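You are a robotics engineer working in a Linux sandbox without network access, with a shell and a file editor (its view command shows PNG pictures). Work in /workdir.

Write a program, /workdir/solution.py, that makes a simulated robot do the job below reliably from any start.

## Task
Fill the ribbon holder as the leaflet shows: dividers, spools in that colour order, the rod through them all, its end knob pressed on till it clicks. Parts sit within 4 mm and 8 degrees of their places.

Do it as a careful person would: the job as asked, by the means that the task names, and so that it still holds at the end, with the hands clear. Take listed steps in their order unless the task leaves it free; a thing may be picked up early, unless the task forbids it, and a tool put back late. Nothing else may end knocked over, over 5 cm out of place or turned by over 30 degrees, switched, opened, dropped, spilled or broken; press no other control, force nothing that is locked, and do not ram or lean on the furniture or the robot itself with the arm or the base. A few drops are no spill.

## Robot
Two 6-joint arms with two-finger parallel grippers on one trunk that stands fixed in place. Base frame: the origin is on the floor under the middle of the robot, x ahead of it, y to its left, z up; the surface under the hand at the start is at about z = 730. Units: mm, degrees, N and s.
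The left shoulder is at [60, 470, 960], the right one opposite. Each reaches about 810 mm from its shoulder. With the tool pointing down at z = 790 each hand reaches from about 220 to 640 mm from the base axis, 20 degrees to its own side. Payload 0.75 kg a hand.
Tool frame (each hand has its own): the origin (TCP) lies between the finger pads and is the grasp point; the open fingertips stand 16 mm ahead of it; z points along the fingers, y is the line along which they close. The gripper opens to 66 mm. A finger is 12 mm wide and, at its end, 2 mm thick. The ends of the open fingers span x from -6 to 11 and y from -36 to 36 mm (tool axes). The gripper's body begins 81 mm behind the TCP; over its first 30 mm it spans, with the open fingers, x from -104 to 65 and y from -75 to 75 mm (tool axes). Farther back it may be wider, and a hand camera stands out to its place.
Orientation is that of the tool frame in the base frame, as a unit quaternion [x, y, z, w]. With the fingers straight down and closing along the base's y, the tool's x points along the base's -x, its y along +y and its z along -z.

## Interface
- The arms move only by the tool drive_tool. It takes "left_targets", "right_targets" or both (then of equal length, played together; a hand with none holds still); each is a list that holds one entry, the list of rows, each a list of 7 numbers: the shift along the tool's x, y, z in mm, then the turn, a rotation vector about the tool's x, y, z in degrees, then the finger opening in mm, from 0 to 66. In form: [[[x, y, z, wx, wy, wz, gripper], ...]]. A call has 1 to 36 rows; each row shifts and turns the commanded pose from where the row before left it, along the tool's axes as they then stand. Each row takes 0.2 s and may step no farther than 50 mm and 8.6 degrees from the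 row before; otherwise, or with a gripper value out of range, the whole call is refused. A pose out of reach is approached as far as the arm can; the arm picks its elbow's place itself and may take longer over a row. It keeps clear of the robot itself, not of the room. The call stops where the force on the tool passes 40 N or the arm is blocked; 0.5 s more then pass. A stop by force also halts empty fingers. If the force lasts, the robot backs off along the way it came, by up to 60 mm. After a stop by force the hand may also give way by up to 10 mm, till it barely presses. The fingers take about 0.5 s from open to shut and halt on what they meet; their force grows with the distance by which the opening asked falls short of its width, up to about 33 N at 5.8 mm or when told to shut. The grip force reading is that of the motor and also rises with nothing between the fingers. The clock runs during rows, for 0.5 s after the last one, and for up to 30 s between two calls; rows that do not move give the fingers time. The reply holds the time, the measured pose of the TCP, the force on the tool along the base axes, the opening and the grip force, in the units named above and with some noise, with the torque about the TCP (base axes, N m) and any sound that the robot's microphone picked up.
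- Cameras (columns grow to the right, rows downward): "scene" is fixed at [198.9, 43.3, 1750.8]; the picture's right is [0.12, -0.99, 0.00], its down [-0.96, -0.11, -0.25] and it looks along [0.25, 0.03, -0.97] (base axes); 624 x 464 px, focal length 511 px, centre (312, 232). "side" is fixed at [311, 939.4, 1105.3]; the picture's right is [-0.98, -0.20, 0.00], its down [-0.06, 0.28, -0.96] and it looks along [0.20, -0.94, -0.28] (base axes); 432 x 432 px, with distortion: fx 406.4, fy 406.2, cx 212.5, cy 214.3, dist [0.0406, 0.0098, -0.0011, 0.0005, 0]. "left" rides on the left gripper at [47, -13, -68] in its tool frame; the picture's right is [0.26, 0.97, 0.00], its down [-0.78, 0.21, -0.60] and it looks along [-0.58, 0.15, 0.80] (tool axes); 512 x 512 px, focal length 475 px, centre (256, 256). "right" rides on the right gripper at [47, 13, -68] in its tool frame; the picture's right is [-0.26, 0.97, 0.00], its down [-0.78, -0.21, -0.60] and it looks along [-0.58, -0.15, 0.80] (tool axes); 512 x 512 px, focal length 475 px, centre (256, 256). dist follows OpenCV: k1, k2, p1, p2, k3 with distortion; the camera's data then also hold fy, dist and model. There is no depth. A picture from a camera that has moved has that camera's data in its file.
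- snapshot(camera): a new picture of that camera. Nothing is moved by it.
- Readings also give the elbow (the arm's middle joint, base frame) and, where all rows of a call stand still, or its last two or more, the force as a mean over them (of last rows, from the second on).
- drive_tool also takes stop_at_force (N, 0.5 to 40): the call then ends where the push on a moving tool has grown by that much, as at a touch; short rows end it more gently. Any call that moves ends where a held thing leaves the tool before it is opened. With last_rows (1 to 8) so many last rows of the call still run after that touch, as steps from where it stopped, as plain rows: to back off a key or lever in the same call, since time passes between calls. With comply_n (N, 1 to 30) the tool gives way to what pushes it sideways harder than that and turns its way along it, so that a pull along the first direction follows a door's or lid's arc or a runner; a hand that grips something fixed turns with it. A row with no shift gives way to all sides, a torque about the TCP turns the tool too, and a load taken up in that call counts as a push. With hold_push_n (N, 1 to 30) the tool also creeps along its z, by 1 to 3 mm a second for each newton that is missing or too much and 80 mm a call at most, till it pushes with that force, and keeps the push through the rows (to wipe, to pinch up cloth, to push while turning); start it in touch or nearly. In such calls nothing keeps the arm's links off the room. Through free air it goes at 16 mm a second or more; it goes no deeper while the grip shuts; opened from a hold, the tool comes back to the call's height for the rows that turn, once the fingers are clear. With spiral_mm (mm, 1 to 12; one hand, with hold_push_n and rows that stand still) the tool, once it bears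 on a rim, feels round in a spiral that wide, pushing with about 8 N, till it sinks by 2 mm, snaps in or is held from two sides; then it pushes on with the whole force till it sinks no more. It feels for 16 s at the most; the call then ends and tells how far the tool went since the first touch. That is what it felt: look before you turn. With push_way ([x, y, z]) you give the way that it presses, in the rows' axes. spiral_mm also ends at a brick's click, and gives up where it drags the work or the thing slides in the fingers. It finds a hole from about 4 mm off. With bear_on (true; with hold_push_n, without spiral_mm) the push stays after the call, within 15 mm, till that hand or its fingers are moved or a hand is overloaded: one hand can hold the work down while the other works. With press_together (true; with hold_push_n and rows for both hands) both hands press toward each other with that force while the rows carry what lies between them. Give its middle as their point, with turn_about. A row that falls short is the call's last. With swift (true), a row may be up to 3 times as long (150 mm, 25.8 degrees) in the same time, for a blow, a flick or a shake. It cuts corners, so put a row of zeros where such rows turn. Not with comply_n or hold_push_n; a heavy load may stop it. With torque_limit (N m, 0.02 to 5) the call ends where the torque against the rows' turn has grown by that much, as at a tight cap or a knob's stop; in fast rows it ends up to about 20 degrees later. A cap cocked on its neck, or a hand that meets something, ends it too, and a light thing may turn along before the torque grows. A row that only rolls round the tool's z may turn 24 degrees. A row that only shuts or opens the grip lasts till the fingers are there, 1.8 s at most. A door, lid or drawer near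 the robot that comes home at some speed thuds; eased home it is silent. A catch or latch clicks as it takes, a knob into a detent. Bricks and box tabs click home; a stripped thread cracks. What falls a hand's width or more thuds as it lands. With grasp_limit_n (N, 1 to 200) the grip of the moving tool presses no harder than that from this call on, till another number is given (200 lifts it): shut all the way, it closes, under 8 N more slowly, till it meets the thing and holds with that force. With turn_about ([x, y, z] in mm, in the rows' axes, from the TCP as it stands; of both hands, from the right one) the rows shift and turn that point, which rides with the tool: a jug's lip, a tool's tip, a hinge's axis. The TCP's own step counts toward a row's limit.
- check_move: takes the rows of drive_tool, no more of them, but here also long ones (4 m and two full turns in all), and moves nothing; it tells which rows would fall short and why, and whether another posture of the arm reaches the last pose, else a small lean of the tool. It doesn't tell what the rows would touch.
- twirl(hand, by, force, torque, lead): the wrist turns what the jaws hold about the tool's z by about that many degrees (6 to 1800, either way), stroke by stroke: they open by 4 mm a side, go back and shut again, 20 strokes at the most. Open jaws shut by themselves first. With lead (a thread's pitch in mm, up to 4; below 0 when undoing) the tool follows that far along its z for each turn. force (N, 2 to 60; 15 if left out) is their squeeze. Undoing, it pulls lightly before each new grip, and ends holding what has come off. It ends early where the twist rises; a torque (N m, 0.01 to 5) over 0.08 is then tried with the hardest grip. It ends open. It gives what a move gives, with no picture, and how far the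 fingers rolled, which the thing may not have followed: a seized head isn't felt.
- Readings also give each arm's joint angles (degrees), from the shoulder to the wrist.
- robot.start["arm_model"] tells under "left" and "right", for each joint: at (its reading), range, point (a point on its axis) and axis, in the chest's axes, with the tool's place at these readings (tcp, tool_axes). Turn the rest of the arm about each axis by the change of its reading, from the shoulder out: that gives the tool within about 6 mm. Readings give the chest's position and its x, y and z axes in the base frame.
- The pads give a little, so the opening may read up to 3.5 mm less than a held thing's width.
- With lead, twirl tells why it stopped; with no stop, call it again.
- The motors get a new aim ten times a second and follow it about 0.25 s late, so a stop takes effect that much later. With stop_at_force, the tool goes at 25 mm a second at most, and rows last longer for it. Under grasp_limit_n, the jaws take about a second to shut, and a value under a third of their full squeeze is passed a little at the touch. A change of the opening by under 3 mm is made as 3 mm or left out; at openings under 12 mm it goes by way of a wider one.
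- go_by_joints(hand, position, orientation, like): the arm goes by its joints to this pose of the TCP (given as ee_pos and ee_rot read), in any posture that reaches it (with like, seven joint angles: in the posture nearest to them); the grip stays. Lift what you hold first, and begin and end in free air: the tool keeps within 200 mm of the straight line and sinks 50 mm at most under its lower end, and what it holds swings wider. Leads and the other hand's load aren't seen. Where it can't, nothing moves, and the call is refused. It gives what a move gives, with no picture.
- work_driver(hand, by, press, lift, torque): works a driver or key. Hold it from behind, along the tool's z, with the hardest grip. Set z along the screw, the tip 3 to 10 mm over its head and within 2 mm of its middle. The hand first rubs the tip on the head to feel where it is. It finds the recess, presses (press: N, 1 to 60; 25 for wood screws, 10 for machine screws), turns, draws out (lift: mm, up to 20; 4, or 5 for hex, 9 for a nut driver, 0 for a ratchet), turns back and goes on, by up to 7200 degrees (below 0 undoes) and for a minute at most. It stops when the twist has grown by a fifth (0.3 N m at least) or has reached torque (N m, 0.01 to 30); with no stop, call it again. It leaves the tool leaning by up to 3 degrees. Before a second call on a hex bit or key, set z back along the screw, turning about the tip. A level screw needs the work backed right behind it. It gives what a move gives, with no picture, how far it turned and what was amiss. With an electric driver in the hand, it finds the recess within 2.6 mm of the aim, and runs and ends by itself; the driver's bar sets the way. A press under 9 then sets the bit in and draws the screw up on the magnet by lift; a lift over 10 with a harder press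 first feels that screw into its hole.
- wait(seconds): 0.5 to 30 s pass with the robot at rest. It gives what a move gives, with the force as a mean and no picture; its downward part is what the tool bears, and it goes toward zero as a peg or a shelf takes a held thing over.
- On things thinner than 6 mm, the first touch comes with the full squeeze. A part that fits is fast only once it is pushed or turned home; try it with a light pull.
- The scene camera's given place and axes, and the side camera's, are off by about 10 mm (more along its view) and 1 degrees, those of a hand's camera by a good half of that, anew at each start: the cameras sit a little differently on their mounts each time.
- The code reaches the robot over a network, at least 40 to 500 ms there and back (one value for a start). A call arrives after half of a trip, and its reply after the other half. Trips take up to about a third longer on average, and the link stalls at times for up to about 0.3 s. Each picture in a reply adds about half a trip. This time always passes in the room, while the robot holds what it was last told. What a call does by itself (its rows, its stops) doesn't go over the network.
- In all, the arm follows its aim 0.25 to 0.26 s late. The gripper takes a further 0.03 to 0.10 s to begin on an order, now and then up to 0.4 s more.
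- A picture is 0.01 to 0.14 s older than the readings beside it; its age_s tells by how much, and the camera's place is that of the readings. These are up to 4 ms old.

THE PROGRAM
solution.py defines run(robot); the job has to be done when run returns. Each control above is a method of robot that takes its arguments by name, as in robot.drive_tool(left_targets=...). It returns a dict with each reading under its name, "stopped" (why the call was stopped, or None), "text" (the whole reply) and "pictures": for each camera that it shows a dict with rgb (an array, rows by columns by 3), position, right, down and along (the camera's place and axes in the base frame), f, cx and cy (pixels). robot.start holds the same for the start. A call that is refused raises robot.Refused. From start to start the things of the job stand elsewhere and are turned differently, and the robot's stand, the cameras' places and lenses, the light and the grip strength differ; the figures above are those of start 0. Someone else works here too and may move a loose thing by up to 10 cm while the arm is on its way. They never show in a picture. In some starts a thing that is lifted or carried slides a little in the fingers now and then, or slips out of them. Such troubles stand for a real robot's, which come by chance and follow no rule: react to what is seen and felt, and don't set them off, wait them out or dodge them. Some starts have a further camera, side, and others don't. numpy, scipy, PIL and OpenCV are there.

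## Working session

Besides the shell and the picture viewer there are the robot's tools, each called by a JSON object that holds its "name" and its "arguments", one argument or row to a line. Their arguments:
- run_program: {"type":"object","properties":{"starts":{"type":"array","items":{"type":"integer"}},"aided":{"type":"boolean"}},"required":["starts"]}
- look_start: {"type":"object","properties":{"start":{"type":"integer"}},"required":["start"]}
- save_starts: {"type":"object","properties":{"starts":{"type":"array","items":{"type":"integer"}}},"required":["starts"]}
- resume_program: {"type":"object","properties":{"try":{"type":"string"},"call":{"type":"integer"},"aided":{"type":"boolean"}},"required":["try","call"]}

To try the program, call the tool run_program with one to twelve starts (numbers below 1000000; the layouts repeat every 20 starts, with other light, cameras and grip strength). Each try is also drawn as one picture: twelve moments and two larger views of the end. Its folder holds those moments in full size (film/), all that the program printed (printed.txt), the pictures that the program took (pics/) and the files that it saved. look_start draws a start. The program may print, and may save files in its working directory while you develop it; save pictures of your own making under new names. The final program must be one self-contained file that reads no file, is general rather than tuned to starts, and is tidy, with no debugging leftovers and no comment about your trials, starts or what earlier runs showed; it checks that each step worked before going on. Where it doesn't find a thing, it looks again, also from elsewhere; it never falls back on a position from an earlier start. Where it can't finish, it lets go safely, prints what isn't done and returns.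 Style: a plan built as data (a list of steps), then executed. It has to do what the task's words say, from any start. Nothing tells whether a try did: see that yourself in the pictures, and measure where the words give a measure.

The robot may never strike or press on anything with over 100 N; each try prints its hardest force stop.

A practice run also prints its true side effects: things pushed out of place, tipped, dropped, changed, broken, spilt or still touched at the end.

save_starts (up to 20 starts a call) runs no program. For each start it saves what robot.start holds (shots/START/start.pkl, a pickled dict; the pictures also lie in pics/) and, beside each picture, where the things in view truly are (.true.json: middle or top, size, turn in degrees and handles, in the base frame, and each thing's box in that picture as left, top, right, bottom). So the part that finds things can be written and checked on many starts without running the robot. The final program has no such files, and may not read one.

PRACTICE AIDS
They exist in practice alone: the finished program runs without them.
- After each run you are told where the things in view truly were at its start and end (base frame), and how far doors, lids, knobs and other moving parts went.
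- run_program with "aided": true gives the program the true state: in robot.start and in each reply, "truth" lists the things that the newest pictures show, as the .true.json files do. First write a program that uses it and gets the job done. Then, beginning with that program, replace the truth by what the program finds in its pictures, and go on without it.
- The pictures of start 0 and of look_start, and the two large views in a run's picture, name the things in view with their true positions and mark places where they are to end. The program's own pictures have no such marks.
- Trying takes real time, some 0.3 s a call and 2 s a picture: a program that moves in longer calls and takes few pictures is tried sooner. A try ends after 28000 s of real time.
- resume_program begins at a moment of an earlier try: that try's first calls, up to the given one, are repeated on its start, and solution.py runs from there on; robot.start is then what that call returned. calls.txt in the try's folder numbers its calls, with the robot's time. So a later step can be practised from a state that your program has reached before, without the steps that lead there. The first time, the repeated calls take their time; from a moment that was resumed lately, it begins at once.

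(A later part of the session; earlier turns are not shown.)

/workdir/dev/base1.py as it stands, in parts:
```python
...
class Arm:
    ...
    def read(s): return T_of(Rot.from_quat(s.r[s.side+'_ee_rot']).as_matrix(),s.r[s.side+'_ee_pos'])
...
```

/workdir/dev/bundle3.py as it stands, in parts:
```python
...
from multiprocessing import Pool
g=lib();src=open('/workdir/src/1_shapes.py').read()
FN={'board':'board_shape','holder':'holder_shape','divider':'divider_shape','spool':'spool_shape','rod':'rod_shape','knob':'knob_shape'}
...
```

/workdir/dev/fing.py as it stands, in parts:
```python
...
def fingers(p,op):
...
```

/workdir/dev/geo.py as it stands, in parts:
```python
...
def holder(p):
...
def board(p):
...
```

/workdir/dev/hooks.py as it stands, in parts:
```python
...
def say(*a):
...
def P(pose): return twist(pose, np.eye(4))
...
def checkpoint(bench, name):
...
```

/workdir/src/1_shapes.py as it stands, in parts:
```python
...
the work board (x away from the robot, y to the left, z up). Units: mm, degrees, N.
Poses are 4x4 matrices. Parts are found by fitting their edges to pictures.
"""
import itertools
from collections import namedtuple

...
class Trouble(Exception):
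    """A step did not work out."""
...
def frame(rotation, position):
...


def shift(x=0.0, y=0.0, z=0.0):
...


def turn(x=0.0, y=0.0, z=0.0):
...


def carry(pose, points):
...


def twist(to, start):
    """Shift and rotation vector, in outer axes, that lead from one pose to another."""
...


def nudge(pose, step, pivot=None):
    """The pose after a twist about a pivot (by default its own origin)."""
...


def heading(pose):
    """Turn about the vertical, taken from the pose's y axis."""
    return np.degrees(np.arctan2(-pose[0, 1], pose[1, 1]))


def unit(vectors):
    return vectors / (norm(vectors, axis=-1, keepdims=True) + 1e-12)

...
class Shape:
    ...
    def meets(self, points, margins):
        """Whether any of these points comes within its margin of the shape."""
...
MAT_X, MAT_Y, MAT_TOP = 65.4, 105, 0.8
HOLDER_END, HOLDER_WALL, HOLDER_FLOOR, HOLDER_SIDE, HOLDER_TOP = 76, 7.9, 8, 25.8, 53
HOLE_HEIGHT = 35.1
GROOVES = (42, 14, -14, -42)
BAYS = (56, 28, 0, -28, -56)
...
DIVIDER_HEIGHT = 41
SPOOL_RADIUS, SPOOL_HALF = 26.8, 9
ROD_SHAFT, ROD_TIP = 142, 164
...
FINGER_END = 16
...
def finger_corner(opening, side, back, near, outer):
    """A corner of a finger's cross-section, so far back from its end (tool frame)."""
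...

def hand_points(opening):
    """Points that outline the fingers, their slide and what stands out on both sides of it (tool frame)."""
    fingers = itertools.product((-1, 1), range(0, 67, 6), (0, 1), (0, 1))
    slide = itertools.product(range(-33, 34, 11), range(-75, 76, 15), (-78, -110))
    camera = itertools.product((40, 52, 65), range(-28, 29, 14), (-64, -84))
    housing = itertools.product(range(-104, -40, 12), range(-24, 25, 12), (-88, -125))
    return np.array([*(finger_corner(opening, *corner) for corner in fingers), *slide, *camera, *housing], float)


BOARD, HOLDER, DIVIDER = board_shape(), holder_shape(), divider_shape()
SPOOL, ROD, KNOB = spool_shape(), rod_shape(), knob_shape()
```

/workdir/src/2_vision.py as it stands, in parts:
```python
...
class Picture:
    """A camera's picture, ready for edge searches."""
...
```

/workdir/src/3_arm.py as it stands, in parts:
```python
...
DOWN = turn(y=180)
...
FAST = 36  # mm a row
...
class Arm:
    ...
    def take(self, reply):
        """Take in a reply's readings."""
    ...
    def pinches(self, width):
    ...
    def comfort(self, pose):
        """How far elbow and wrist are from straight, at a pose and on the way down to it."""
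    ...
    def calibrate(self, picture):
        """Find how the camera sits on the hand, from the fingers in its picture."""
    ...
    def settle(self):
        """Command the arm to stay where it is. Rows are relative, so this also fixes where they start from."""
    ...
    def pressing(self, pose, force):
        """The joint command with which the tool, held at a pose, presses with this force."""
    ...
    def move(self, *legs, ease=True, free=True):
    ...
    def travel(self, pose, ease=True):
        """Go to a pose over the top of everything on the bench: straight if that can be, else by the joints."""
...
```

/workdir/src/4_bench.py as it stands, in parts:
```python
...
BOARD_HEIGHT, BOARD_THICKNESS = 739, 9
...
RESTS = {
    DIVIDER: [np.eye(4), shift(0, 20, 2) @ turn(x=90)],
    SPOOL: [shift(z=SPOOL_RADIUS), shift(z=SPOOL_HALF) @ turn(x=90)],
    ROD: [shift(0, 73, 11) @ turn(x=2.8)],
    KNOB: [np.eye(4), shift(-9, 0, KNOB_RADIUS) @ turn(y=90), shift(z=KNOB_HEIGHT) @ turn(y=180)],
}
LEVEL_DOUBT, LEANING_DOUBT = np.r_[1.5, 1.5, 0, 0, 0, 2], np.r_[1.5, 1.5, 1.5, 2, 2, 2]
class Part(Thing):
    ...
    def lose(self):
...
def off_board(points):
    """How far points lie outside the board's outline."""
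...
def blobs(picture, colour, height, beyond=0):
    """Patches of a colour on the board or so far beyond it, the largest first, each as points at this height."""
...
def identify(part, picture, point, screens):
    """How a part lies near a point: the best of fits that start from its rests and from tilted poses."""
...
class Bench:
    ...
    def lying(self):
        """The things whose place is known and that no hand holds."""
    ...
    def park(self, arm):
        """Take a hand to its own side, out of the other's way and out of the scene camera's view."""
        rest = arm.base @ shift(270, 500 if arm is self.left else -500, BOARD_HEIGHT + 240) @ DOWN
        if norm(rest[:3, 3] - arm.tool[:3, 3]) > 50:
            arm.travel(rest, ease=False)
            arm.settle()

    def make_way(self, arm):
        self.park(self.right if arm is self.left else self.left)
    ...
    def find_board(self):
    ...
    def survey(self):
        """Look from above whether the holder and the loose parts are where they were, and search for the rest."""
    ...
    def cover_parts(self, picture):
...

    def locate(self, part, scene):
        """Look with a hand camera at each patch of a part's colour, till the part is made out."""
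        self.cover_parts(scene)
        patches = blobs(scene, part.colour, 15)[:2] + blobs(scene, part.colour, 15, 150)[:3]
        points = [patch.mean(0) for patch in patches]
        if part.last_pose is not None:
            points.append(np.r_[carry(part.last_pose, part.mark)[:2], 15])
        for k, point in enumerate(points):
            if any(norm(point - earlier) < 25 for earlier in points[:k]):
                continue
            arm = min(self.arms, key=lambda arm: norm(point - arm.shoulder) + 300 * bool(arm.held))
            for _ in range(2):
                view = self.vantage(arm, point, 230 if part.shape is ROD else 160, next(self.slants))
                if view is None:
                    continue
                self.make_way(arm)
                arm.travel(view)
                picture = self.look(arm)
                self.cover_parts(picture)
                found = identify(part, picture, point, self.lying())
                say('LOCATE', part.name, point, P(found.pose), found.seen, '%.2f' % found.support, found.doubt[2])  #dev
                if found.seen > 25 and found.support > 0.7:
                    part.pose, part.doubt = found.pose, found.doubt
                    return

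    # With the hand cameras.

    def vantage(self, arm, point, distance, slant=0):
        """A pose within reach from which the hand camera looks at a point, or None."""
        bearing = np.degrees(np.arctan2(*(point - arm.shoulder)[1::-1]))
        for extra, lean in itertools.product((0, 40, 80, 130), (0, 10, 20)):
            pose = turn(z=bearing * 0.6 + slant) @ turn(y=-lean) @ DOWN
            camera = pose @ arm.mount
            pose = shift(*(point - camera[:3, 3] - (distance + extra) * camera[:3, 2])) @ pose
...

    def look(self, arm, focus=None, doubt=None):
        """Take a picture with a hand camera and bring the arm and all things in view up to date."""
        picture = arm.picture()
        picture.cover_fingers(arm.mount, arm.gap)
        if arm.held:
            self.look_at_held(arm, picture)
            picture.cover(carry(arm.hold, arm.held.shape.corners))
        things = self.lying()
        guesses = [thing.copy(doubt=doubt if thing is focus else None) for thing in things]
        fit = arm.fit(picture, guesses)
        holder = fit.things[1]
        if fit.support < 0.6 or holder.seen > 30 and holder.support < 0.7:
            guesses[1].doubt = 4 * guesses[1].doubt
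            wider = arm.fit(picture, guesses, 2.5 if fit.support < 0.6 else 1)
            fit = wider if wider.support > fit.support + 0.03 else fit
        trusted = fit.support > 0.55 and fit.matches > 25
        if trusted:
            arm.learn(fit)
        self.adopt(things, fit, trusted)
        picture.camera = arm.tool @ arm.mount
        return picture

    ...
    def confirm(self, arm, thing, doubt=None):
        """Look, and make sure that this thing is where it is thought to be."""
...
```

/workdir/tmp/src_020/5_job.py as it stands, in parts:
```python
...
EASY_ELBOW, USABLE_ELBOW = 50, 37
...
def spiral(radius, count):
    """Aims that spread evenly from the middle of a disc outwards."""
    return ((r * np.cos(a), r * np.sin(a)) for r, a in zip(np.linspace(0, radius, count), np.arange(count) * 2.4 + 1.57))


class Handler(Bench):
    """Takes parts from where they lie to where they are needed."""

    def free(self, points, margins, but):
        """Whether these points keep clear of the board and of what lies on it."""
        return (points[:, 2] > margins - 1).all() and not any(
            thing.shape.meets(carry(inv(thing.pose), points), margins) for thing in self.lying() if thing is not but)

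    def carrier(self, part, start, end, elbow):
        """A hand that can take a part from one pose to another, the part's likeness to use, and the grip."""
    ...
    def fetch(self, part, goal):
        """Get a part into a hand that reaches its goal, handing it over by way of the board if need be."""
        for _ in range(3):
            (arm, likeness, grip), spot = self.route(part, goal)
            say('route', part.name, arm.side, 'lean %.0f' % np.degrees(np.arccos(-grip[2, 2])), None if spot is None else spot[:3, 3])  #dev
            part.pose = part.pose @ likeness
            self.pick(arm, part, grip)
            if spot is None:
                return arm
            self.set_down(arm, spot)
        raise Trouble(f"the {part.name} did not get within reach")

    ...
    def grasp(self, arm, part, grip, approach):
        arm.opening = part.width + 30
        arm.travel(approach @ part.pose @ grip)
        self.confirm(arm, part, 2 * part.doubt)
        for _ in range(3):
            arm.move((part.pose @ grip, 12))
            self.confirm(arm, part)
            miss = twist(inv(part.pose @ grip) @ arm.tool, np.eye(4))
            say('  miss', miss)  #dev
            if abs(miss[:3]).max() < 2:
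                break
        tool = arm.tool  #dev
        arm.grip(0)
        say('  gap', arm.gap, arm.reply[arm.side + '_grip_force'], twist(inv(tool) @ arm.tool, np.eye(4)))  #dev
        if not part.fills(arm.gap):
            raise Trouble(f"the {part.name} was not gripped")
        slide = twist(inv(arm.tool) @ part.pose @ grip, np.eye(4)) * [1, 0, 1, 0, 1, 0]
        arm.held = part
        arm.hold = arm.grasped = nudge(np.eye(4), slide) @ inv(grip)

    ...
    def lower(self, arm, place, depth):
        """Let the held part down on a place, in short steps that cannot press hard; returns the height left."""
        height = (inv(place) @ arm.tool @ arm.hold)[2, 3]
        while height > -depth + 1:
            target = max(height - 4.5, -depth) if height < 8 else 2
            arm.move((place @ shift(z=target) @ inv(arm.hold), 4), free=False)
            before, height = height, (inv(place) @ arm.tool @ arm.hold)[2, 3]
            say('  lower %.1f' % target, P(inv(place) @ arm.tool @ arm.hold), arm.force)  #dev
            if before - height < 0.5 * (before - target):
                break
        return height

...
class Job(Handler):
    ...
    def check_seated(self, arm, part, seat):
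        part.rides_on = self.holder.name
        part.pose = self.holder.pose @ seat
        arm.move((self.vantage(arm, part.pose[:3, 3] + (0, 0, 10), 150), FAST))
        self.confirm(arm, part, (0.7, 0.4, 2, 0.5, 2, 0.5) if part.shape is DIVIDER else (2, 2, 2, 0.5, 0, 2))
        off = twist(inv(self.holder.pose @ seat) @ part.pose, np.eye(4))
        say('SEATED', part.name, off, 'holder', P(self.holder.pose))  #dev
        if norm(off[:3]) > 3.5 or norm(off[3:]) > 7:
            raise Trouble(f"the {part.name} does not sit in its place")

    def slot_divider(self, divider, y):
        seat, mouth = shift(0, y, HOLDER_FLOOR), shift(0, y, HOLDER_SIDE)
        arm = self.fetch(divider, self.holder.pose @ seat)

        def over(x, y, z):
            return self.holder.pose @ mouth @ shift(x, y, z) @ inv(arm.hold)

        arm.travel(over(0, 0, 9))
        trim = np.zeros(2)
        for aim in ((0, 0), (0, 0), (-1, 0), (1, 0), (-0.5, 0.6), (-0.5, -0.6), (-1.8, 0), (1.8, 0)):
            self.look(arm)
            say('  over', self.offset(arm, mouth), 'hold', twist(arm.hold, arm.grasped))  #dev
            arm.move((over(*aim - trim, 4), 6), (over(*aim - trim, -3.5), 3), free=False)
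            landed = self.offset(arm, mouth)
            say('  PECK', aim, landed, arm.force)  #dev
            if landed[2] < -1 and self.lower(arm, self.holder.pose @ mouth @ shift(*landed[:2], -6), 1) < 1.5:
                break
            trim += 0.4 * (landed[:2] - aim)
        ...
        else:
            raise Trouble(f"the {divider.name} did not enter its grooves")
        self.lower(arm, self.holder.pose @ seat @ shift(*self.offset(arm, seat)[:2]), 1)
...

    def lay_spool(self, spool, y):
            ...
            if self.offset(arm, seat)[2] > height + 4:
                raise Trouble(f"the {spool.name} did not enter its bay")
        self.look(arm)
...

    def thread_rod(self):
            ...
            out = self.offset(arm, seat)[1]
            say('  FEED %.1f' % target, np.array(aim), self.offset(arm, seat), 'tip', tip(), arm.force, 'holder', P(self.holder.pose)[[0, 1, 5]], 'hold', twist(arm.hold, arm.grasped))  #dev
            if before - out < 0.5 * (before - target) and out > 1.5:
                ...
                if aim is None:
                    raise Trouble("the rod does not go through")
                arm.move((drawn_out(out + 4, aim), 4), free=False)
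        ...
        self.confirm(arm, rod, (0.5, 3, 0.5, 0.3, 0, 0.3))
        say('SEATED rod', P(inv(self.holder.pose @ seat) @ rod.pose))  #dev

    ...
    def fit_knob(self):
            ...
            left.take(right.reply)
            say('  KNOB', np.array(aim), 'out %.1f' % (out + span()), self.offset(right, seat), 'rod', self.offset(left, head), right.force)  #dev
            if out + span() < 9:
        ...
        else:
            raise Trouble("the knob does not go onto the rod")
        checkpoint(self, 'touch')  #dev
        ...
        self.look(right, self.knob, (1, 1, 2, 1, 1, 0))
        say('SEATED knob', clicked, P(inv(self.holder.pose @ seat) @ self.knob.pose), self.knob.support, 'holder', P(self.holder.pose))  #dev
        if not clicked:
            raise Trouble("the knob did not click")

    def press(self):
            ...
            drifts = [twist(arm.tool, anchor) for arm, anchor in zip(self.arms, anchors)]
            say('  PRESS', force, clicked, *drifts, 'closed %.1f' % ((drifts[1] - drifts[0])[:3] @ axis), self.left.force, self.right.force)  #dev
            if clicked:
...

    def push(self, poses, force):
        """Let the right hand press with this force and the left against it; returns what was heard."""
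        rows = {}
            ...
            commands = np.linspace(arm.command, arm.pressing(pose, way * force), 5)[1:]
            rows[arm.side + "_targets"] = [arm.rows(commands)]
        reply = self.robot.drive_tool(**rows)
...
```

```bash
cd /workdir; cp src/5_job.py tmp/5_job_old.py; rm src/5_job.py
cat > src/5_handling.py <<'EOF'

# ------------------------------------------------------------------ handling

class Grip:
    """A pose of the tool in a part's frame, and the part's width between the fingers."""

    def __init__(self, tool, width):
        self.tool, self.width = tool, width


def pinch(point, width, lean, beyond):
    """The grip that closes along a pose's y axis, leans from its z axis and ends so far beyond its origin."""
    return Grip(point @ turn(y=-lean) @ DOWN @ shift(z=beyond - FINGER_END), width)


def skim(lean):
    """How far beyond a flat divider's middle the fingers may end, at this lean from the vertical."""
    return (1.7 - 5.05 * np.sin(np.radians(abs(lean)))) / np.cos(np.radians(lean))


LEANS = (10, 15, 20, 25, 30, 35)
TIPPING = (50, -45, 45, 55, -40, -50, 60, 70, -70, 80, -80, 90)
# The grips with which parts are fitted, then those that serve only to move them or stand them up; the best first.
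FITTING = {
    DIVIDER: [pinch(shift(-13, 0, 21), 4, lean, 0) for lean in LEANS],
    SPOOL: [pinch(shift(z=SPOOL_RADIUS - 9), 18, lean, 0) for lean in LEANS],
    ROD: [pinch(shift(y=11) @ turn(z=-90), 22, lean, 8) for lean in (25, 30, 35)],
    KNOB: [pinch(shift(z=10.5), 22, -35, 6.5)],
}
MOVING = {
    DIVIDER: [*FITTING[DIVIDER], *(pinch(shift(z=26), 4, lean, 0) for lean in (0, -15, -30, 45)),
              *(pinch(shift(z=20.4) @ turn(x=90), 41, lean, skim(lean)) for lean in (0, 15, -15)),
              *(pinch(shift(z=17) @ turn(z=90), 62, lean, skim(90 - abs(lean))) for lean in TIPPING)],
    SPOOL: [*FITTING[SPOOL], *(pinch(turn(z=90), 53, lean, 5) for lean in (*TIPPING, 20, 0))],
    ROD: [*FITTING[ROD], *(pinch(shift(y=y) @ turn(z=spin), 9, 0, 5) for y in (-50, -90, -15) for spin in (90, -90))],
    KNOB: [pinch(shift(z=9.5), 22, lean, 5.5) for lean in (*LEANS, 0, *range(-10, -181, -10), *range(40, 180, 10))],
}
# The turns that leave a part looking the same.
LIKENESSES = {
    DIVIDER: [turn(z=flip) for flip in (0, 180)],
    SPOOL: [turn(y=spin) @ turn(z=flip) for spin in range(0, 360, 15) for flip in (0, 180)],
    ROD: [turn(y=spin) for spin in range(0, 360, 20)],
    KNOB: [turn(z=spin) for spin in range(0, 360, 20)],
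}

Hold = namedtuple("Hold", "arm grip pose opening ease merit")
NO_HOLD = Hold(None, None, None, 0, 0, -np.inf)


def retreat(tool):
    """The steepest way up that stays between the fingers."""
    return unit((0, 0, 1) - tool[2, 1] * tool[:3, 1])


def leg(one, other, arms, grips, elbow):
    """The best pair of holds, with one hand and grip, at two places; None if there is none."""
    for grip in grips:
        pairs = [(one(arm, grip), other(arm, grip)) for arm in arms
                 if one(arm, grip).ease > elbow and other(arm, grip).ease > elbow]
        if pairs:
            return max(pairs, key=lambda pair: pair[0].merit + pair[1].merit)
    return None


class Handler(Bench):
    """Takes parts from where they lie to where they are needed."""

    def free(self, points, margins, but):
        """Whether these points keep clear of what stands on the board."""
        return not any(thing.shape.meets(carry(inv(thing.pose), points), margins)
                       for thing in self.lying() if thing is not but)

    def room(self, part, tool, width):
        """The opening with which the hand fits round a part, at this pose and on its way there; 0 if none."""
        if tool[2, 2] > -0.45 or abs(tool[2, 1]) > 0.8:
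            return 0
        for play, margin in ((28, 2), (12, 1.5), (6, 0.5)):
            opening = min(width + play, 66)
            hand = hand_points(opening)
            points, margins = carry(tool, hand), 0.07 * (FINGER_END - hand[:, 2])
            above = points[:, 2] + BOARD_THICKNESS * (off_board(points) > margins) > margins - 0.5
            if above.all() and all(self.free(points + back * retreat(tool), margin + margins, part) for back in (0, 20)):
                return opening
        return 0

    def place(self, part, pose):
        """A function that gives the best hold, for a hand and a grip, on a part that lies at this pose."""
        @functools.cache
        def best_hold(arm, grip):
            holds = [NO_HOLD]
            for likeness in LIKENESSES[part.shape]:
                tool = pose @ likeness @ grip.tool
                opening = self.room(part, tool, grip.width)
                ease = min(arm.comfort(tool), 70 if opening >= min(grip.width + 12, 66) else EASY_ELBOW) if opening else 0
                if ease > USABLE_ELBOW:
                    merit = ease + opening - 0.2 * norm(twist(tool, DOWN)[3:]) + 40 * -tool[2, 2] - 40 * abs(tool[2, 1])
                    holds.append(Hold(arm, grip, pose @ likeness, opening, ease, merit))
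            return max(holds, key=lambda hold: hold.merit)
        return best_hold

    def spots(self, part):
        """Free places on the board where a part can rest, those that lie best for both hands first."""
        middle = carry(self.left.base, (300, 0, 0))[1]
        corners = part.shape.corners
        bulk = np.array(list(itertools.product(*(np.linspace(low, high, int((high - low) / 12) + 2)
                                                 for low, high in zip(corners.min(0), corners.max(0))))))
        choices = itertools.product((-178, -110, -40, 95), range(-300, 301, 25), range(-180, 180, 30),
                                    range(len(RESTS[part.shape])))
        for x, y, angle, rest in sorted(choices, key=lambda c: c[0] + abs(c[1] - middle) + 1.5 * abs(c[2]) + 150 * c[3]):
            pose = shift(x, y) @ turn(z=angle) @ RESTS[part.shape][rest]
            points = carry(pose, bulk)
            beside_mat = (abs(points[:, :2]) > (MAT_X + 3, MAT_Y + 3)).any(1)
            if beside_mat.all() and off_board(points).max() < -5 and self.free(points, np.full(len(bulk), 12), part):
                yield self.place(part, pose)

    def route(self, part, goal, arms):
        """The first leg of a part's way to its goal: the hold to take, and that at a spot if the leg falls short."""
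        @functools.cache
        def end(arm, grip):
            ease = min(arm.comfort(goal @ grip.tool), 70)
            return Hold(arm, grip, goal, 0, ease, ease)

        def last_leg(place, elbow):
            return leg(end, place, arms, FITTING[part.shape], elbow)

        def relay(one, other, elbow=USABLE_ELBOW):
            return leg(one, other, self.arms, MOVING[part.shape], elbow)

        start = self.place(part, part.pose)
        direct = last_leg(start, EASY_ELBOW) or last_leg(start, USABLE_ELBOW)
        if direct:
            return direct[1], None
        spots = list(itertools.islice(self.spots(part), 200))
        for first, last, count in ((EASY_ELBOW, EASY_ELBOW, 20), (EASY_ELBOW, USABLE_ELBOW, 20),
                                   (USABLE_ELBOW, USABLE_ELBOW, len(spots))):
            for spot in spots[:count]:
                if relay(start, spot, first) and last_leg(spot, last):
                    return relay(start, spot, first)
        lasts = list(itertools.islice((spot for spot in spots if last_leg(spot, USABLE_ELBOW)), 12))
        for elbow, spot in itertools.product((EASY_ELBOW, USABLE_ELBOW), spots):
            if relay(start, spot, elbow) and any(relay(spot, last, elbow) for last in lasts):
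                return relay(start, spot, elbow)
        raise Trouble(f"the {part.name} lies so that no hand can bring it to its place")

    def fetch(self, part, goal, arms):
        """Get a part into one of these hands, ready to be fitted, handing it over by way of the board if need be."""
        if part.pose is None:
            raise Trouble(f"the {part.name} was not found")
        for _ in range(5):
            hold, spot = self.route(part, goal, arms)
            say('route', part.name, hold.arm.side, 'width', hold.grip.width, 'open', hold.opening, 'ease %.0f' % hold.ease, 'tool', twist(hold.pose @ hold.grip.tool, DOWN), 'grip', twist(hold.grip.tool, DOWN), 'spot', None if spot is None else (P(spot.pose), round(spot.ease)))  #dev
            self.pick(part, hold)
            if spot is None:
                return hold.arm
            self.set_down(spot)
        raise Trouble(f"the {part.name} did not get within reach")

    def pick(self, part, hold):
        arm = hold.arm
        self.make_way(arm)
        self.grasp(part, hold, 40 * retreat(hold.pose @ hold.grip.tool))
        part.rides_on = None
        arm.move((shift(*20 * retreat(arm.tool)) @ arm.tool, 7), (shift(*60 * retreat(arm.tool)) @ arm.tool, FAST), ease=False)

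    def grasp(self, part, hold, approach):
        """Close a hand on a part, coming from this offset and looking on the way."""
        arm, grip, part.pose = hold.arm, hold.grip, hold.pose
        arm.opening = hold.opening
        arm.travel(shift(*approach) @ part.pose @ grip.tool)
        self.confirm(arm, part, 2 * part.doubt)
        for share in (0.3, 0) if hold.opening < grip.width + 20 else (0,):
            for _ in range(4):
                target = shift(*share * approach) @ part.pose @ grip.tool
                arm.move((target, 12 if hold.opening >= grip.width + 20 else 4), free=False)
                self.confirm(arm, part)
                miss = twist(inv(shift(*share * approach) @ part.pose @ grip.tool) @ arm.tool, np.eye(4))
                say('  miss', miss)  #dev
                if (abs(miss[:3]) < (2, 1.2, 2)).all():
                    break
        if norm(miss[:3]) > 5:
            part.lose()
            raise Trouble(f"the fingers did not get round the {part.name}")
        tool = arm.tool  #dev
        arm.grip(0)
        say('  gap', arm.gap, arm.reply[arm.side + '_grip_force'], twist(inv(tool) @ arm.tool, np.eye(4)))  #dev
        if not arm.pinches(grip.width):
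            part.lose()
            arm.grip(hold.opening)
            raise Trouble(f"the {part.name} was not gripped")
        slide = twist(inv(arm.tool) @ part.pose @ grip.tool, np.eye(4)) * [1, 0, 1, 0, 1, 0]
        arm.held, arm.width = part, grip.width
        arm.hold = arm.grasped = nudge(np.eye(4), slide) @ inv(grip.tool)

    def lower(self, arm, pose, depth):
        """Let the held part down to so far below a pose, in steps that cannot press hard; returns the height left."""
        height = (arm.tool @ arm.hold - pose)[2, 3]
        while height > -depth + 1:
            target = max(height - 4.5, -depth) if height < 8 else 2
            arm.move((shift(z=target) @ pose @ inv(arm.hold), 4), free=False)
            before, height = height, (arm.tool @ arm.hold - pose)[2, 3]
            say('  lower %.1f' % target, twist(arm.tool @ arm.hold, pose), arm.force)  #dev
            if before - height < 0.5 * (before - target):
                break
        return height

    def release(self, arm, opening):
        part, arm.held = arm.held, None
        part.pose = arm.tool @ arm.hold
        arm.grip(opening)
        away = unit(retreat(arm.tool) - arm.tool[:3, 2])
        arm.move((shift(*22 * away) @ arm.tool, 7), (shift(*40 * away) @ arm.tool, FAST), ease=False)

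    def set_down(self, spot):
        arm, part = spot.arm, spot.arm.held
        arm.travel(shift(z=10) @ spot.pose @ inv(arm.hold))
        self.look(arm)
        self.lower(arm, spot.pose, 6)
        self.release(arm, spot.opening)
        part.pose, part.doubt = nudge(spot.pose, twist(part.pose, spot.pose) * [1, 1, 0, 0, 0, 1]), LEVEL_DOUBT
        before = part.pose  #dev
        self.confirm(arm, part, 2 * part.doubt)
        say('  stands', twist(part.pose, before))  #dev

    def put_away(self, arm):
        """Set down what a hand holds, on any spot that it reaches."""
        grip = Grip(inv(arm.hold), arm.width)
        spot = next((spot(arm, grip) for spot in self.spots(arm.held) if spot(arm, grip).ease), None)
        if spot is None:
            raise Trouble(f"there is no room to put the {arm.held.name} down")
        self.make_way(arm)
        self.set_down(spot)
EOF
cat > src/6_job.py <<'EOF'

# ------------------------------------------------------------------ the job

HEAD_SEAT = shift(0, HOLDER_END, HOLE_HEIGHT)


def spiral(radius, count):
    """Aims that spread evenly from the middle of a disc outwards."""
    return ((r * np.cos(a), r * np.sin(a)) for r, a in zip(np.linspace(0, radius, count), np.arange(count) * 2.4 + 1.57))


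class Job(Handler):
    """The steps of the job. Seats are poses in the holder's frame."""

    def get_ready(self):
        for arm in self.arms:
            arm.calibrate(Picture(self.robot.start["pictures"][arm.side]))
            arm.settle()
        self.find_board()
        for arm, point in ((self.left, (-30, 0, 0)), (self.right, (-50, -200, 0))):
            self.view(arm, np.array(point, float), 280)

    def recover(self):
        """After trouble, find out anew where everything is, and empty the hands."""
        if self.overhead is not None:
            self.survey()
        for arm in self.arms:
            if arm.held:
                self.put_away(arm)

    def offset(self, arm, seat):
        """How the held part lies from a seat."""
        return twist(inv(self.holder.pose @ seat) @ arm.tool @ arm.hold, np.eye(4))

    def watch(self, arm):
        """Look, and make sure that the holder, as far as it shows, is where it is thought to be."""
        self.look(arm)
        if self.holder.seen > 30 and self.holder.support < 0.5:
            raise Trouble("the holder is not where it was expected")

    def sits(self, part, seat):
        """Whether a divider or a spool, as last seen, is in its seat."""
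        if part.pose is None:
            return False
        off = inv(self.holder.pose @ seat) @ part.pose
        square = abs(off[1, 1]) > 0.99 and (part.shape is SPOOL or off[2, 2] > 0.99)
        return square and norm(off[:3, 3]) < (7 if part.shape is SPOOL else 3.5)

    def check_seated(self, arm, part, seat):
        part.pose, part.rides_on = self.holder.pose @ seat, self.holder.name
        part.doubt = np.r_[0.5, 0.3, 0.3, 0.3, 0.3, 0.3] if part.shape is DIVIDER else np.r_[1.5, 1.5, 0.3, 0.3, 0, 1.5]
        arm.opening = 66
        view = self.vantage(arm, part.pose[:3, 3] + (0, 0, 10), 150)
        if view is not None:
            arm.move((view, FAST))
        self.confirm(arm, part, (0.7, 0.4, 2, 0.5, 2, 0.5) if part.shape is DIVIDER else (2, 2, 2, 0.5, 0, 2))
        say('SEATED', part.name, P(inv(self.holder.pose @ seat) @ part.pose), 'holder', P(self.holder.pose))  #dev
        if not self.sits(part, seat):
            part.rides_on = None
            raise Trouble(f"the {part.name} does not sit in its place")

    def slot_divider(self, number):
        divider = self.dividers[number]
        seat, mouth = shift(0, GROOVES[number], HOLDER_FLOOR), shift(0, GROOVES[number], HOLDER_SIDE)
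        if self.sits(divider, seat):
            divider.rides_on = self.holder.name
            return
        arm = self.fetch(divider, self.holder.pose @ seat, self.arms)

        def over(x, y, z):
            return self.holder.pose @ mouth @ shift(x, y, z) @ inv(arm.hold)

        arm.travel(over(0, 0, 9))
        trim = np.zeros(2)
        for aim in ((0, 0), (0, 0), (-1, 0), (1, 0), (-0.5, 0.6), (-0.5, -0.6), (-1.8, 0), (1.8, 0)):
            self.watch(arm)
            say('  over', self.offset(arm, mouth), 'hold', twist(arm.hold, arm.grasped))  #dev
            arm.move((over(*aim - trim, 4), 6), (over(*aim - trim, -3.5), 3), free=False)
            landed = self.offset(arm, mouth)
            say('  PECK', aim, landed, arm.force)  #dev
            if landed[2] < -1 and self.lower(arm, self.holder.pose @ mouth @ shift(*landed[:2], -6), 1) < 1.5:
                break
            trim += 0.4 * (landed[:2] - aim)
            arm.move((shift(z=7 - self.offset(arm, mouth)[2]) @ arm.tool, 5))
        else:
            raise Trouble(f"the {divider.name} did not enter its grooves")
        self.lower(arm, self.holder.pose @ seat @ shift(*self.offset(arm, seat)[:2]), 1)
        self.release(arm, 16)
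        self.check_seated(arm, divider, seat)

    def lay_spool(self, colour, bay):
        spool, seat = self.spools[colour], shift(0, BAYS[bay], HOLDER_FLOOR + SPOOL_RADIUS)
        if self.sits(spool, seat):
            spool.rides_on = self.holder.name
            return
        arm = self.fetch(spool, self.holder.pose @ seat, self.arms)

        def over(height):
            return self.holder.pose @ seat @ shift(z=height) @ inv(arm.hold)

        def sinks_to(height):
            self.watch(arm)
            say('  over', self.offset(arm, seat), 'hold', twist(arm.hold, arm.grasped))  #dev
            arm.move((over(height + 12), 5), (over(height), 5), free=False)
            return self.offset(arm, seat)[2] < height + 4

        arm.travel(over(54))
        for _ in range(3):
            if sinks_to(36) and sinks_to(8):
                break
            arm.move((shift(z=54 - self.offset(arm, seat)[2]) @ arm.tool, 8))
        else:
            raise Trouble(f"the {spool.name} did not enter its bay")
        self.watch(arm)
        tips = carry(seat @ inv(arm.hold), [finger_corner(0, 1, 0, near, 0) for near in (0, 1)])
        rim = HOLDER_TOP if bay in (0, len(BAYS) - 1) else HOLDER_FLOOR + DIVIDER_HEIGHT
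        self.lower(arm, self.holder.pose @ seat @ shift(z=max(rim + 1 - tips[:, 2].min(), 0)), 0)
        self.release(arm, arm.width + 5)
        self.check_seated(arm, spool, seat)

    def take_head(self):
        """Take the rod by its head with the left hand, where it sticks in the holder."""
        pose = self.rod.pose
        upright = max((pose @ likeness for likeness in LIKENESSES[ROD]), key=lambda pose: pose[2, 2])
        grip = max(FITTING[ROD], key=lambda grip: min(self.left.comfort(upright @ grip.tool), EASY_ELBOW))
        self.grasp(self.rod, Hold(self.left, grip, upright, 50, 0, 0), upright[:3, :3] @ (0, 20, 25))

    def rod_along(self, out, aim=(0, 0)):
        """The left tool's pose with the rod so far from home, and its tip off the axis by the aim."""
        inside = ROD_TIP - out
        sway = (shift(aim[0], 0, aim[1]) if inside < 30 else
                turn(x=-np.degrees(aim[1] / inside), z=np.degrees(aim[0] / inside)))
        return self.holder.pose @ HEAD_SEAT @ sway @ shift(y=out) @ inv(self.left.hold)

    def thread_rod(self):
        arm, rod = self.left, self.rod
        if rod.pose is not None and self.in_holder(carry(rod.pose, (0, 25 - ROD_TIP, 0)), carry(rod.pose, (0, -ROD_TIP, 0))):
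            self.make_way(arm)
            self.take_head()
        else:
            self.fetch(rod, self.holder.pose @ HEAD_SEAT, [arm])
            arm.travel(shift(z=15) @ self.rod_along(ROD_TIP + 20))
            self.watch(arm)
            arm.move((self.rod_along(ROD_TIP + 8), 6))
        try:
            self.feed_rod()
        except Trouble:
            if arm.held:
                arm.move((self.rod_along(self.offset(arm, HEAD_SEAT)[1] + 5), 4), (self.rod_along(ROD_TIP + 20), 8), free=False)
            raise
        self.release(arm, arm.width + 14)
        rod.pose, rod.doubt = self.holder.pose @ HEAD_SEAT, np.r_[0.5, 1.5, 0.5, 0.3, 0, 0.3]
        self.confirm(arm, rod, 2 * rod.doubt)
        say('SEATED rod', P(inv(self.holder.pose @ HEAD_SEAT) @ rod.pose))  #dev
        if norm((inv(self.holder.pose @ HEAD_SEAT) @ rod.pose)[:3, 3]) > 5:
            raise Trouble("the rod is not home")
        rod.rides_on = self.holder.name

    def in_holder(self, *points):
        """Whether any of these points lies in the bore that runs through the holder and the spools."""
        x, y, z = carry(inv(self.holder.pose @ HEAD_SEAT), points).T
        return ((np.hypot(x, z) < 9) & (y < 2) & (y > -ROD_TIP)).any()

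    def feed_rod(self):
        """Push the held rod home in short steps; where it catches, feel round for the next hole."""
        arm, aims = self.left, spiral(4, 24)
        self.watch(arm)
        aim, out, stood = next(aims), self.offset(arm, HEAD_SEAT)[1], self.holder.pose
        while out > 1:
            before, target = out, max(out - 9, -1)
            arm.move((self.rod_along(target, aim), 4), free=False)
            self.watch(arm)
            out = self.offset(arm, HEAD_SEAT)[1]
            say('  FEED %.1f' % target, np.array(aim), self.offset(arm, HEAD_SEAT), 'tip', carry(inv(self.holder.pose @ HEAD_SEAT) @ arm.tool @ arm.hold, [(0, -ROD_TIP, 0)])[0], arm.force, 'holder', P(self.holder.pose)[[0, 1, 5]], 'hold', twist(arm.hold, arm.grasped))  #dev
            if before - out < 0.5 * (before - target):
                if out < 3.5:
                    return
                aim = next(aims, None)
                if aim is None or norm((self.holder.pose - stood)[:3, 3]) > 12:
                    raise Trouble("the rod does not go through")
                arm.move((self.rod_along(out + 4, aim), 4), free=False)
                out = self.offset(arm, HEAD_SEAT)[1]

    def knob_seat(self):
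        """The knob's seat, spun about the rod so that the right hand reaches it best."""
        seats = [shift(0, -HOLDER_END, HOLE_HEIGHT) @ turn(x=90) @ turn(z=90 + spin) for spin in (0, 10, 20, 30)]
        return max(seats, key=lambda seat: min(self.right.comfort(self.holder.pose @ seat @ FITTING[KNOB][0].tool), 70))

    def knob_along(self, seat, out, aim=(0, 0)):
        """The right tool's pose with the knob so far from its seat, and off the axis by the aim."""
        return self.holder.pose @ shift(aim[0], -out, aim[1]) @ seat @ inv(self.right.hold)

    def fit_knob(self):
        left, right, knob, seat = self.left, self.right, self.knob, self.knob_seat()
        self.fetch(knob, self.holder.pose @ seat, [right])
        right.travel(shift(z=25) @ self.knob_along(seat, 50))
        self.watch(right)
        right.move((self.knob_along(seat, 30), 8))
        self.take_head()
        checkpoint(self, 'both')  #dev
        try:
            self.start_knob(seat)
            checkpoint(self, 'touch')  #dev
            self.press()
        except Trouble:
            if right.held:
                right.move((self.knob_along(seat, 30), 3), free=False)
            raise
        finally:
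            if left.held:
                self.release(left, left.width + 14)
        self.release(right, right.width + 14)
        knob.pose, knob.rides_on = self.holder.pose @ seat, self.holder.name
        self.look(right, knob, (1, 2, 1, 1, 0, 1))
        say('SEATED knob', P(inv(self.holder.pose @ seat) @ knob.pose), knob.seen, knob.support, 'holder', P(self.holder.pose))  #dev

    def start_knob(self, seat):
        """Slip the knob over the rod's tip, while the left hand keeps the rod home."""
        left, right = self.arms

        def span():
            return (left.tool - right.tool)[:3, 3] @ self.holder.pose[:3, 1]

        for aim in spiral(3, 12):
            left.move((self.rod_along(-1), 3), free=False)
            for out in (21, 16):
                self.watch(right)
                right.move((self.knob_along(seat, out, aim), 3), free=False)
            self.watch(right)
            out = self.offset(right, seat)[2] - span()
            say('  before', self.offset(right, seat), 'rod', self.offset(left, HEAD_SEAT))  #dev
            right.move((self.knob_along(seat, 2, aim), 2), free=False)
            left.take(right.reply)
            say('  KNOB', np.array(aim), 'out %.1f' % (out + span()), self.offset(right, seat), 'rod', self.offset(left, HEAD_SEAT), right.force)  #dev
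            if out + span() < 8:
                return
        raise Trouble("the knob does not go onto the rod")

    def press(self):
        """Press the hands toward each other along the rod, ever harder, till the knob clicks."""
        axis = self.holder.pose[:3, 1]
        anchors = aims = [arm.tool for arm in self.arms]
        for force in range(9, 37, 3):
            heard = self.push(aims, force * axis)
            clicked = "snap" in heard or "click" in heard
            drifts = [twist(arm.tool, anchor) for arm, anchor in zip(self.arms, anchors)]
            say('  PRESS', force, heard, *drifts, 'closed %.1f' % ((drifts[1] - drifts[0])[:3] @ axis), self.left.force, self.right.force)  #dev
            if clicked:
                break
            aims = [nudge(aim, -0.8 * (drift - np.r_[axis * (drift[:3] @ axis), 0, 0, 0]))
                    for aim, drift in zip(aims, drifts)]
        self.push([shift(*axis * (drift[:3] @ axis)) @ anchor for anchor, drift in zip(anchors, drifts)], axis)
        say('  eased', *[twist(arm.tool, anchor) for arm, anchor in zip(self.arms, anchors)])  #dev
        if not clicked:
            raise Trouble("the knob did not click")

    def push(self, poses, force):
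        """Let the right hand press with this force and the left against it; returns what was heard."""
        rows = {}
        for arm, pose, way in zip(self.arms, poses, (-1, 1)):
            commands = np.linspace(arm.command, arm.pressing(pose, way * force), 5)[1:]
            rows[arm.side + "_targets"] = [arm.rows(commands)]
        reply = self.robot.drive_tool(**rows)
        for arm in self.arms:
            arm.take(reply)
            if reply["stopped"]:
                arm.settle()
        return str(reply.get("heard", ""))

    def stand_clear(self):
        for arm in self.arms:
            self.park(arm)


Step = namedtuple("Step", "text action arguments")
COLOUR_ORDER = ("red", "orange", "yellow", "green", "purple")  # from left to right, as on the leaflet
PLAN = [
    Step("find the board and the parts", Job.get_ready, ()),
    *(Step(f"slot divider {number + 1} into its grooves", Job.slot_divider, (number,)) for number in range(len(GROOVES))),
    *(Step(f"lay the {colour} spool in its bay", Job.lay_spool, (colour, bay)) for bay, colour in enumerate(COLOUR_ORDER)),
    Step("push the rod through from the left", Job.thread_rod, ()),
    Step("press the knob on till it clicks", Job.fit_knob, ()),
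    Step("take the hands clear", Job.stand_clear, ()),
]
ATTEMPTS = 6


def carry_out(job, step):
    """Try a step, taking stock anew after each failure; tells whether it worked."""
    for attempt in range(ATTEMPTS):
        try:
            if attempt:
                job.recover()
            step.action(job, *step.arguments)
            checkpoint(job, step.action.__name__ + ''.join(map(str, step.arguments[:1])))  #dev
            return True
        except (Trouble, job.robot.Refused) as trouble:
            print(f"Trying to {step.text}: {trouble}.")
            say('TROUBLE', step.text, trouble)  #dev
    return False


def run(robot):
    job = Job(robot)
    for number, step in enumerate(PLAN):
        if not carry_out(job, step):
            carry_out(job, PLAN[-1])
            print("Not done: " + "; ".join(step.text for step in PLAN[number:-1]) + ".")
            return
    print("The ribbon holder is filled.")
EOF
python3 - <<'EOF'
import re
p='/workdir/src/1_shapes.py';s=open(p).read()
s=s.replace("import itertools\n","import functools\nimport itertools\n").replace("def hand_points(opening):","@functools.cache\ndef hand_points(opening):")
s=s.replace('''def heading(pose):
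    """Turn about the vertical, taken from the pose's y axis."""
    return np.degrees(np.arctan2(-pose[0, 1], pose[1, 1]))


''','')
open(p,'w').write(s)
p='/workdir/src/4_bench.py';s=open(p).read()
a=s.index("    def locate(self, part, scene):");b=s.index("    # With the hand cameras.")
s=s[:a]+'''    def sightings(self, part, scene):
        """Where a part may be: at patches of its colour, where it was last, or at patches that the hands then see."""
        def patches(picture):
            self.cover_parts(picture)
            return [patch.mean(0) for patch in blobs(picture, part.colour, 15)[:2] + blobs(picture, part.colour, 15, 150)[:3]]

        yield from patches(scene)
        if part.last_pose is not None:
            yield np.r_[carry(part.last_pose, part.mark)[:2], 15]
        for y, x in itertools.product((-260, -90, 90, 260), (-140, 40)):
            point = np.array([x, y, 0.0])
            picture = self.view(self.nearest(point), point, 280)
            yield from patches(picture)[:2] if picture else ()

    def locate(self, part, scene):
        """Look with a hand camera at each place where a part may be, till it is made out."""
        tried = []
        for point in self.sightings(part, scene):
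            if any(norm(point - earlier) < 25 for earlier in tried):
                continue
            tried.append(point)
            for _ in range(2):
                picture = self.view(self.nearest(point), point, 230 if part.shape is ROD else 160, next(self.slants))
                if picture is None:
                    continue
                self.cover_parts(picture)
                found = identify(part, picture, point, self.lying())
                say('LOCATE', part.name, point, P(found.pose), found.seen, '%.2f' % found.support, found.doubt[2])  #dev
                if found.seen > 25 and found.support > 0.7:
                    part.pose, part.doubt = found.pose, found.doubt
                    return

'''+s[b:]
s=s.replace('''    def look(self, arm, focus=None, doubt=None):''','''    def nearest(self, point):
        """The hand that is best placed to look at a point."""
        return min(self.arms, key=lambda arm: norm(point - arm.shoulder) + 300 * bool(arm.held))

    def view(self, arm, point, distance, slant=0):
        """Go and look at a point; returns the picture, or None if the hand cannot get there."""
        pose = self.vantage(arm, point, distance, slant)
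        if pose is None:
            return None
        self.make_way(arm)
        arm.travel(pose)
        return self.look(arm)

    def look(self, arm, focus=None, doubt=None):''')
s=s.replace('''            arm.travel(rest, ease=False)
            arm.settle()
''','''            arm.travel(rest, ease=False)
            arm.opening = 0 if arm.held else 66
            arm.settle()
''')
open(p,'w').write(s.rstrip('\n')+'\n')
EOF
python3 --version; cat dev/reach.py | head -30
```

```text
Python 3.13.15
import sys;sys.path.insert(0,'/workdir/dev');from dbg import *
g=lib();globals().update({k:v for k,v in g.items() if not k.startswith('__')})
class R: pass
LAY={0:(490,122),1:(440,172),3:(440,22),4:(540,122),5:(440,122),6:(490,72),10:(440,-28),12:(490,172)}
def bench_for(n):
    r=R();r.start=pickle.load(open('/workdir/shots/%d/start.pkl'%n,'rb'));b=Bench(r)
    for a in b.arms: a.base=shift(-LAY[n][0],-LAY[n][1],-739)
    return b
def elbow(a,p,seed=None):
    j=a.joints_for(p,seed);return '--' if j is None else '%2d'%j[2]
if __name__=='__main__':
    b=bench_for(0);print(b.left.chain.limits.T,b.right.chain.limits.T);print(b.left.chain.points,b.left.chain.tool[:3,3], b.left.chain.home,b.right.chain.home)
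    for n in LAY:
        b=bench_for(n);print('layout',n,LAY[n])
        for a in b.arms:
            pts=[(-14,42,70),(-14,-42,70),(0,-56,90),(26,-190,43),(26,-310,43)]+[(-110,-95-52*k,60) for k in range(5)]
            print(' ',a.side[0],' | '.join(' '.join(elbow(a,shift(*p)@turn(y=-l)@DOWN) for l in (10,20,30)) for p in pts))
```

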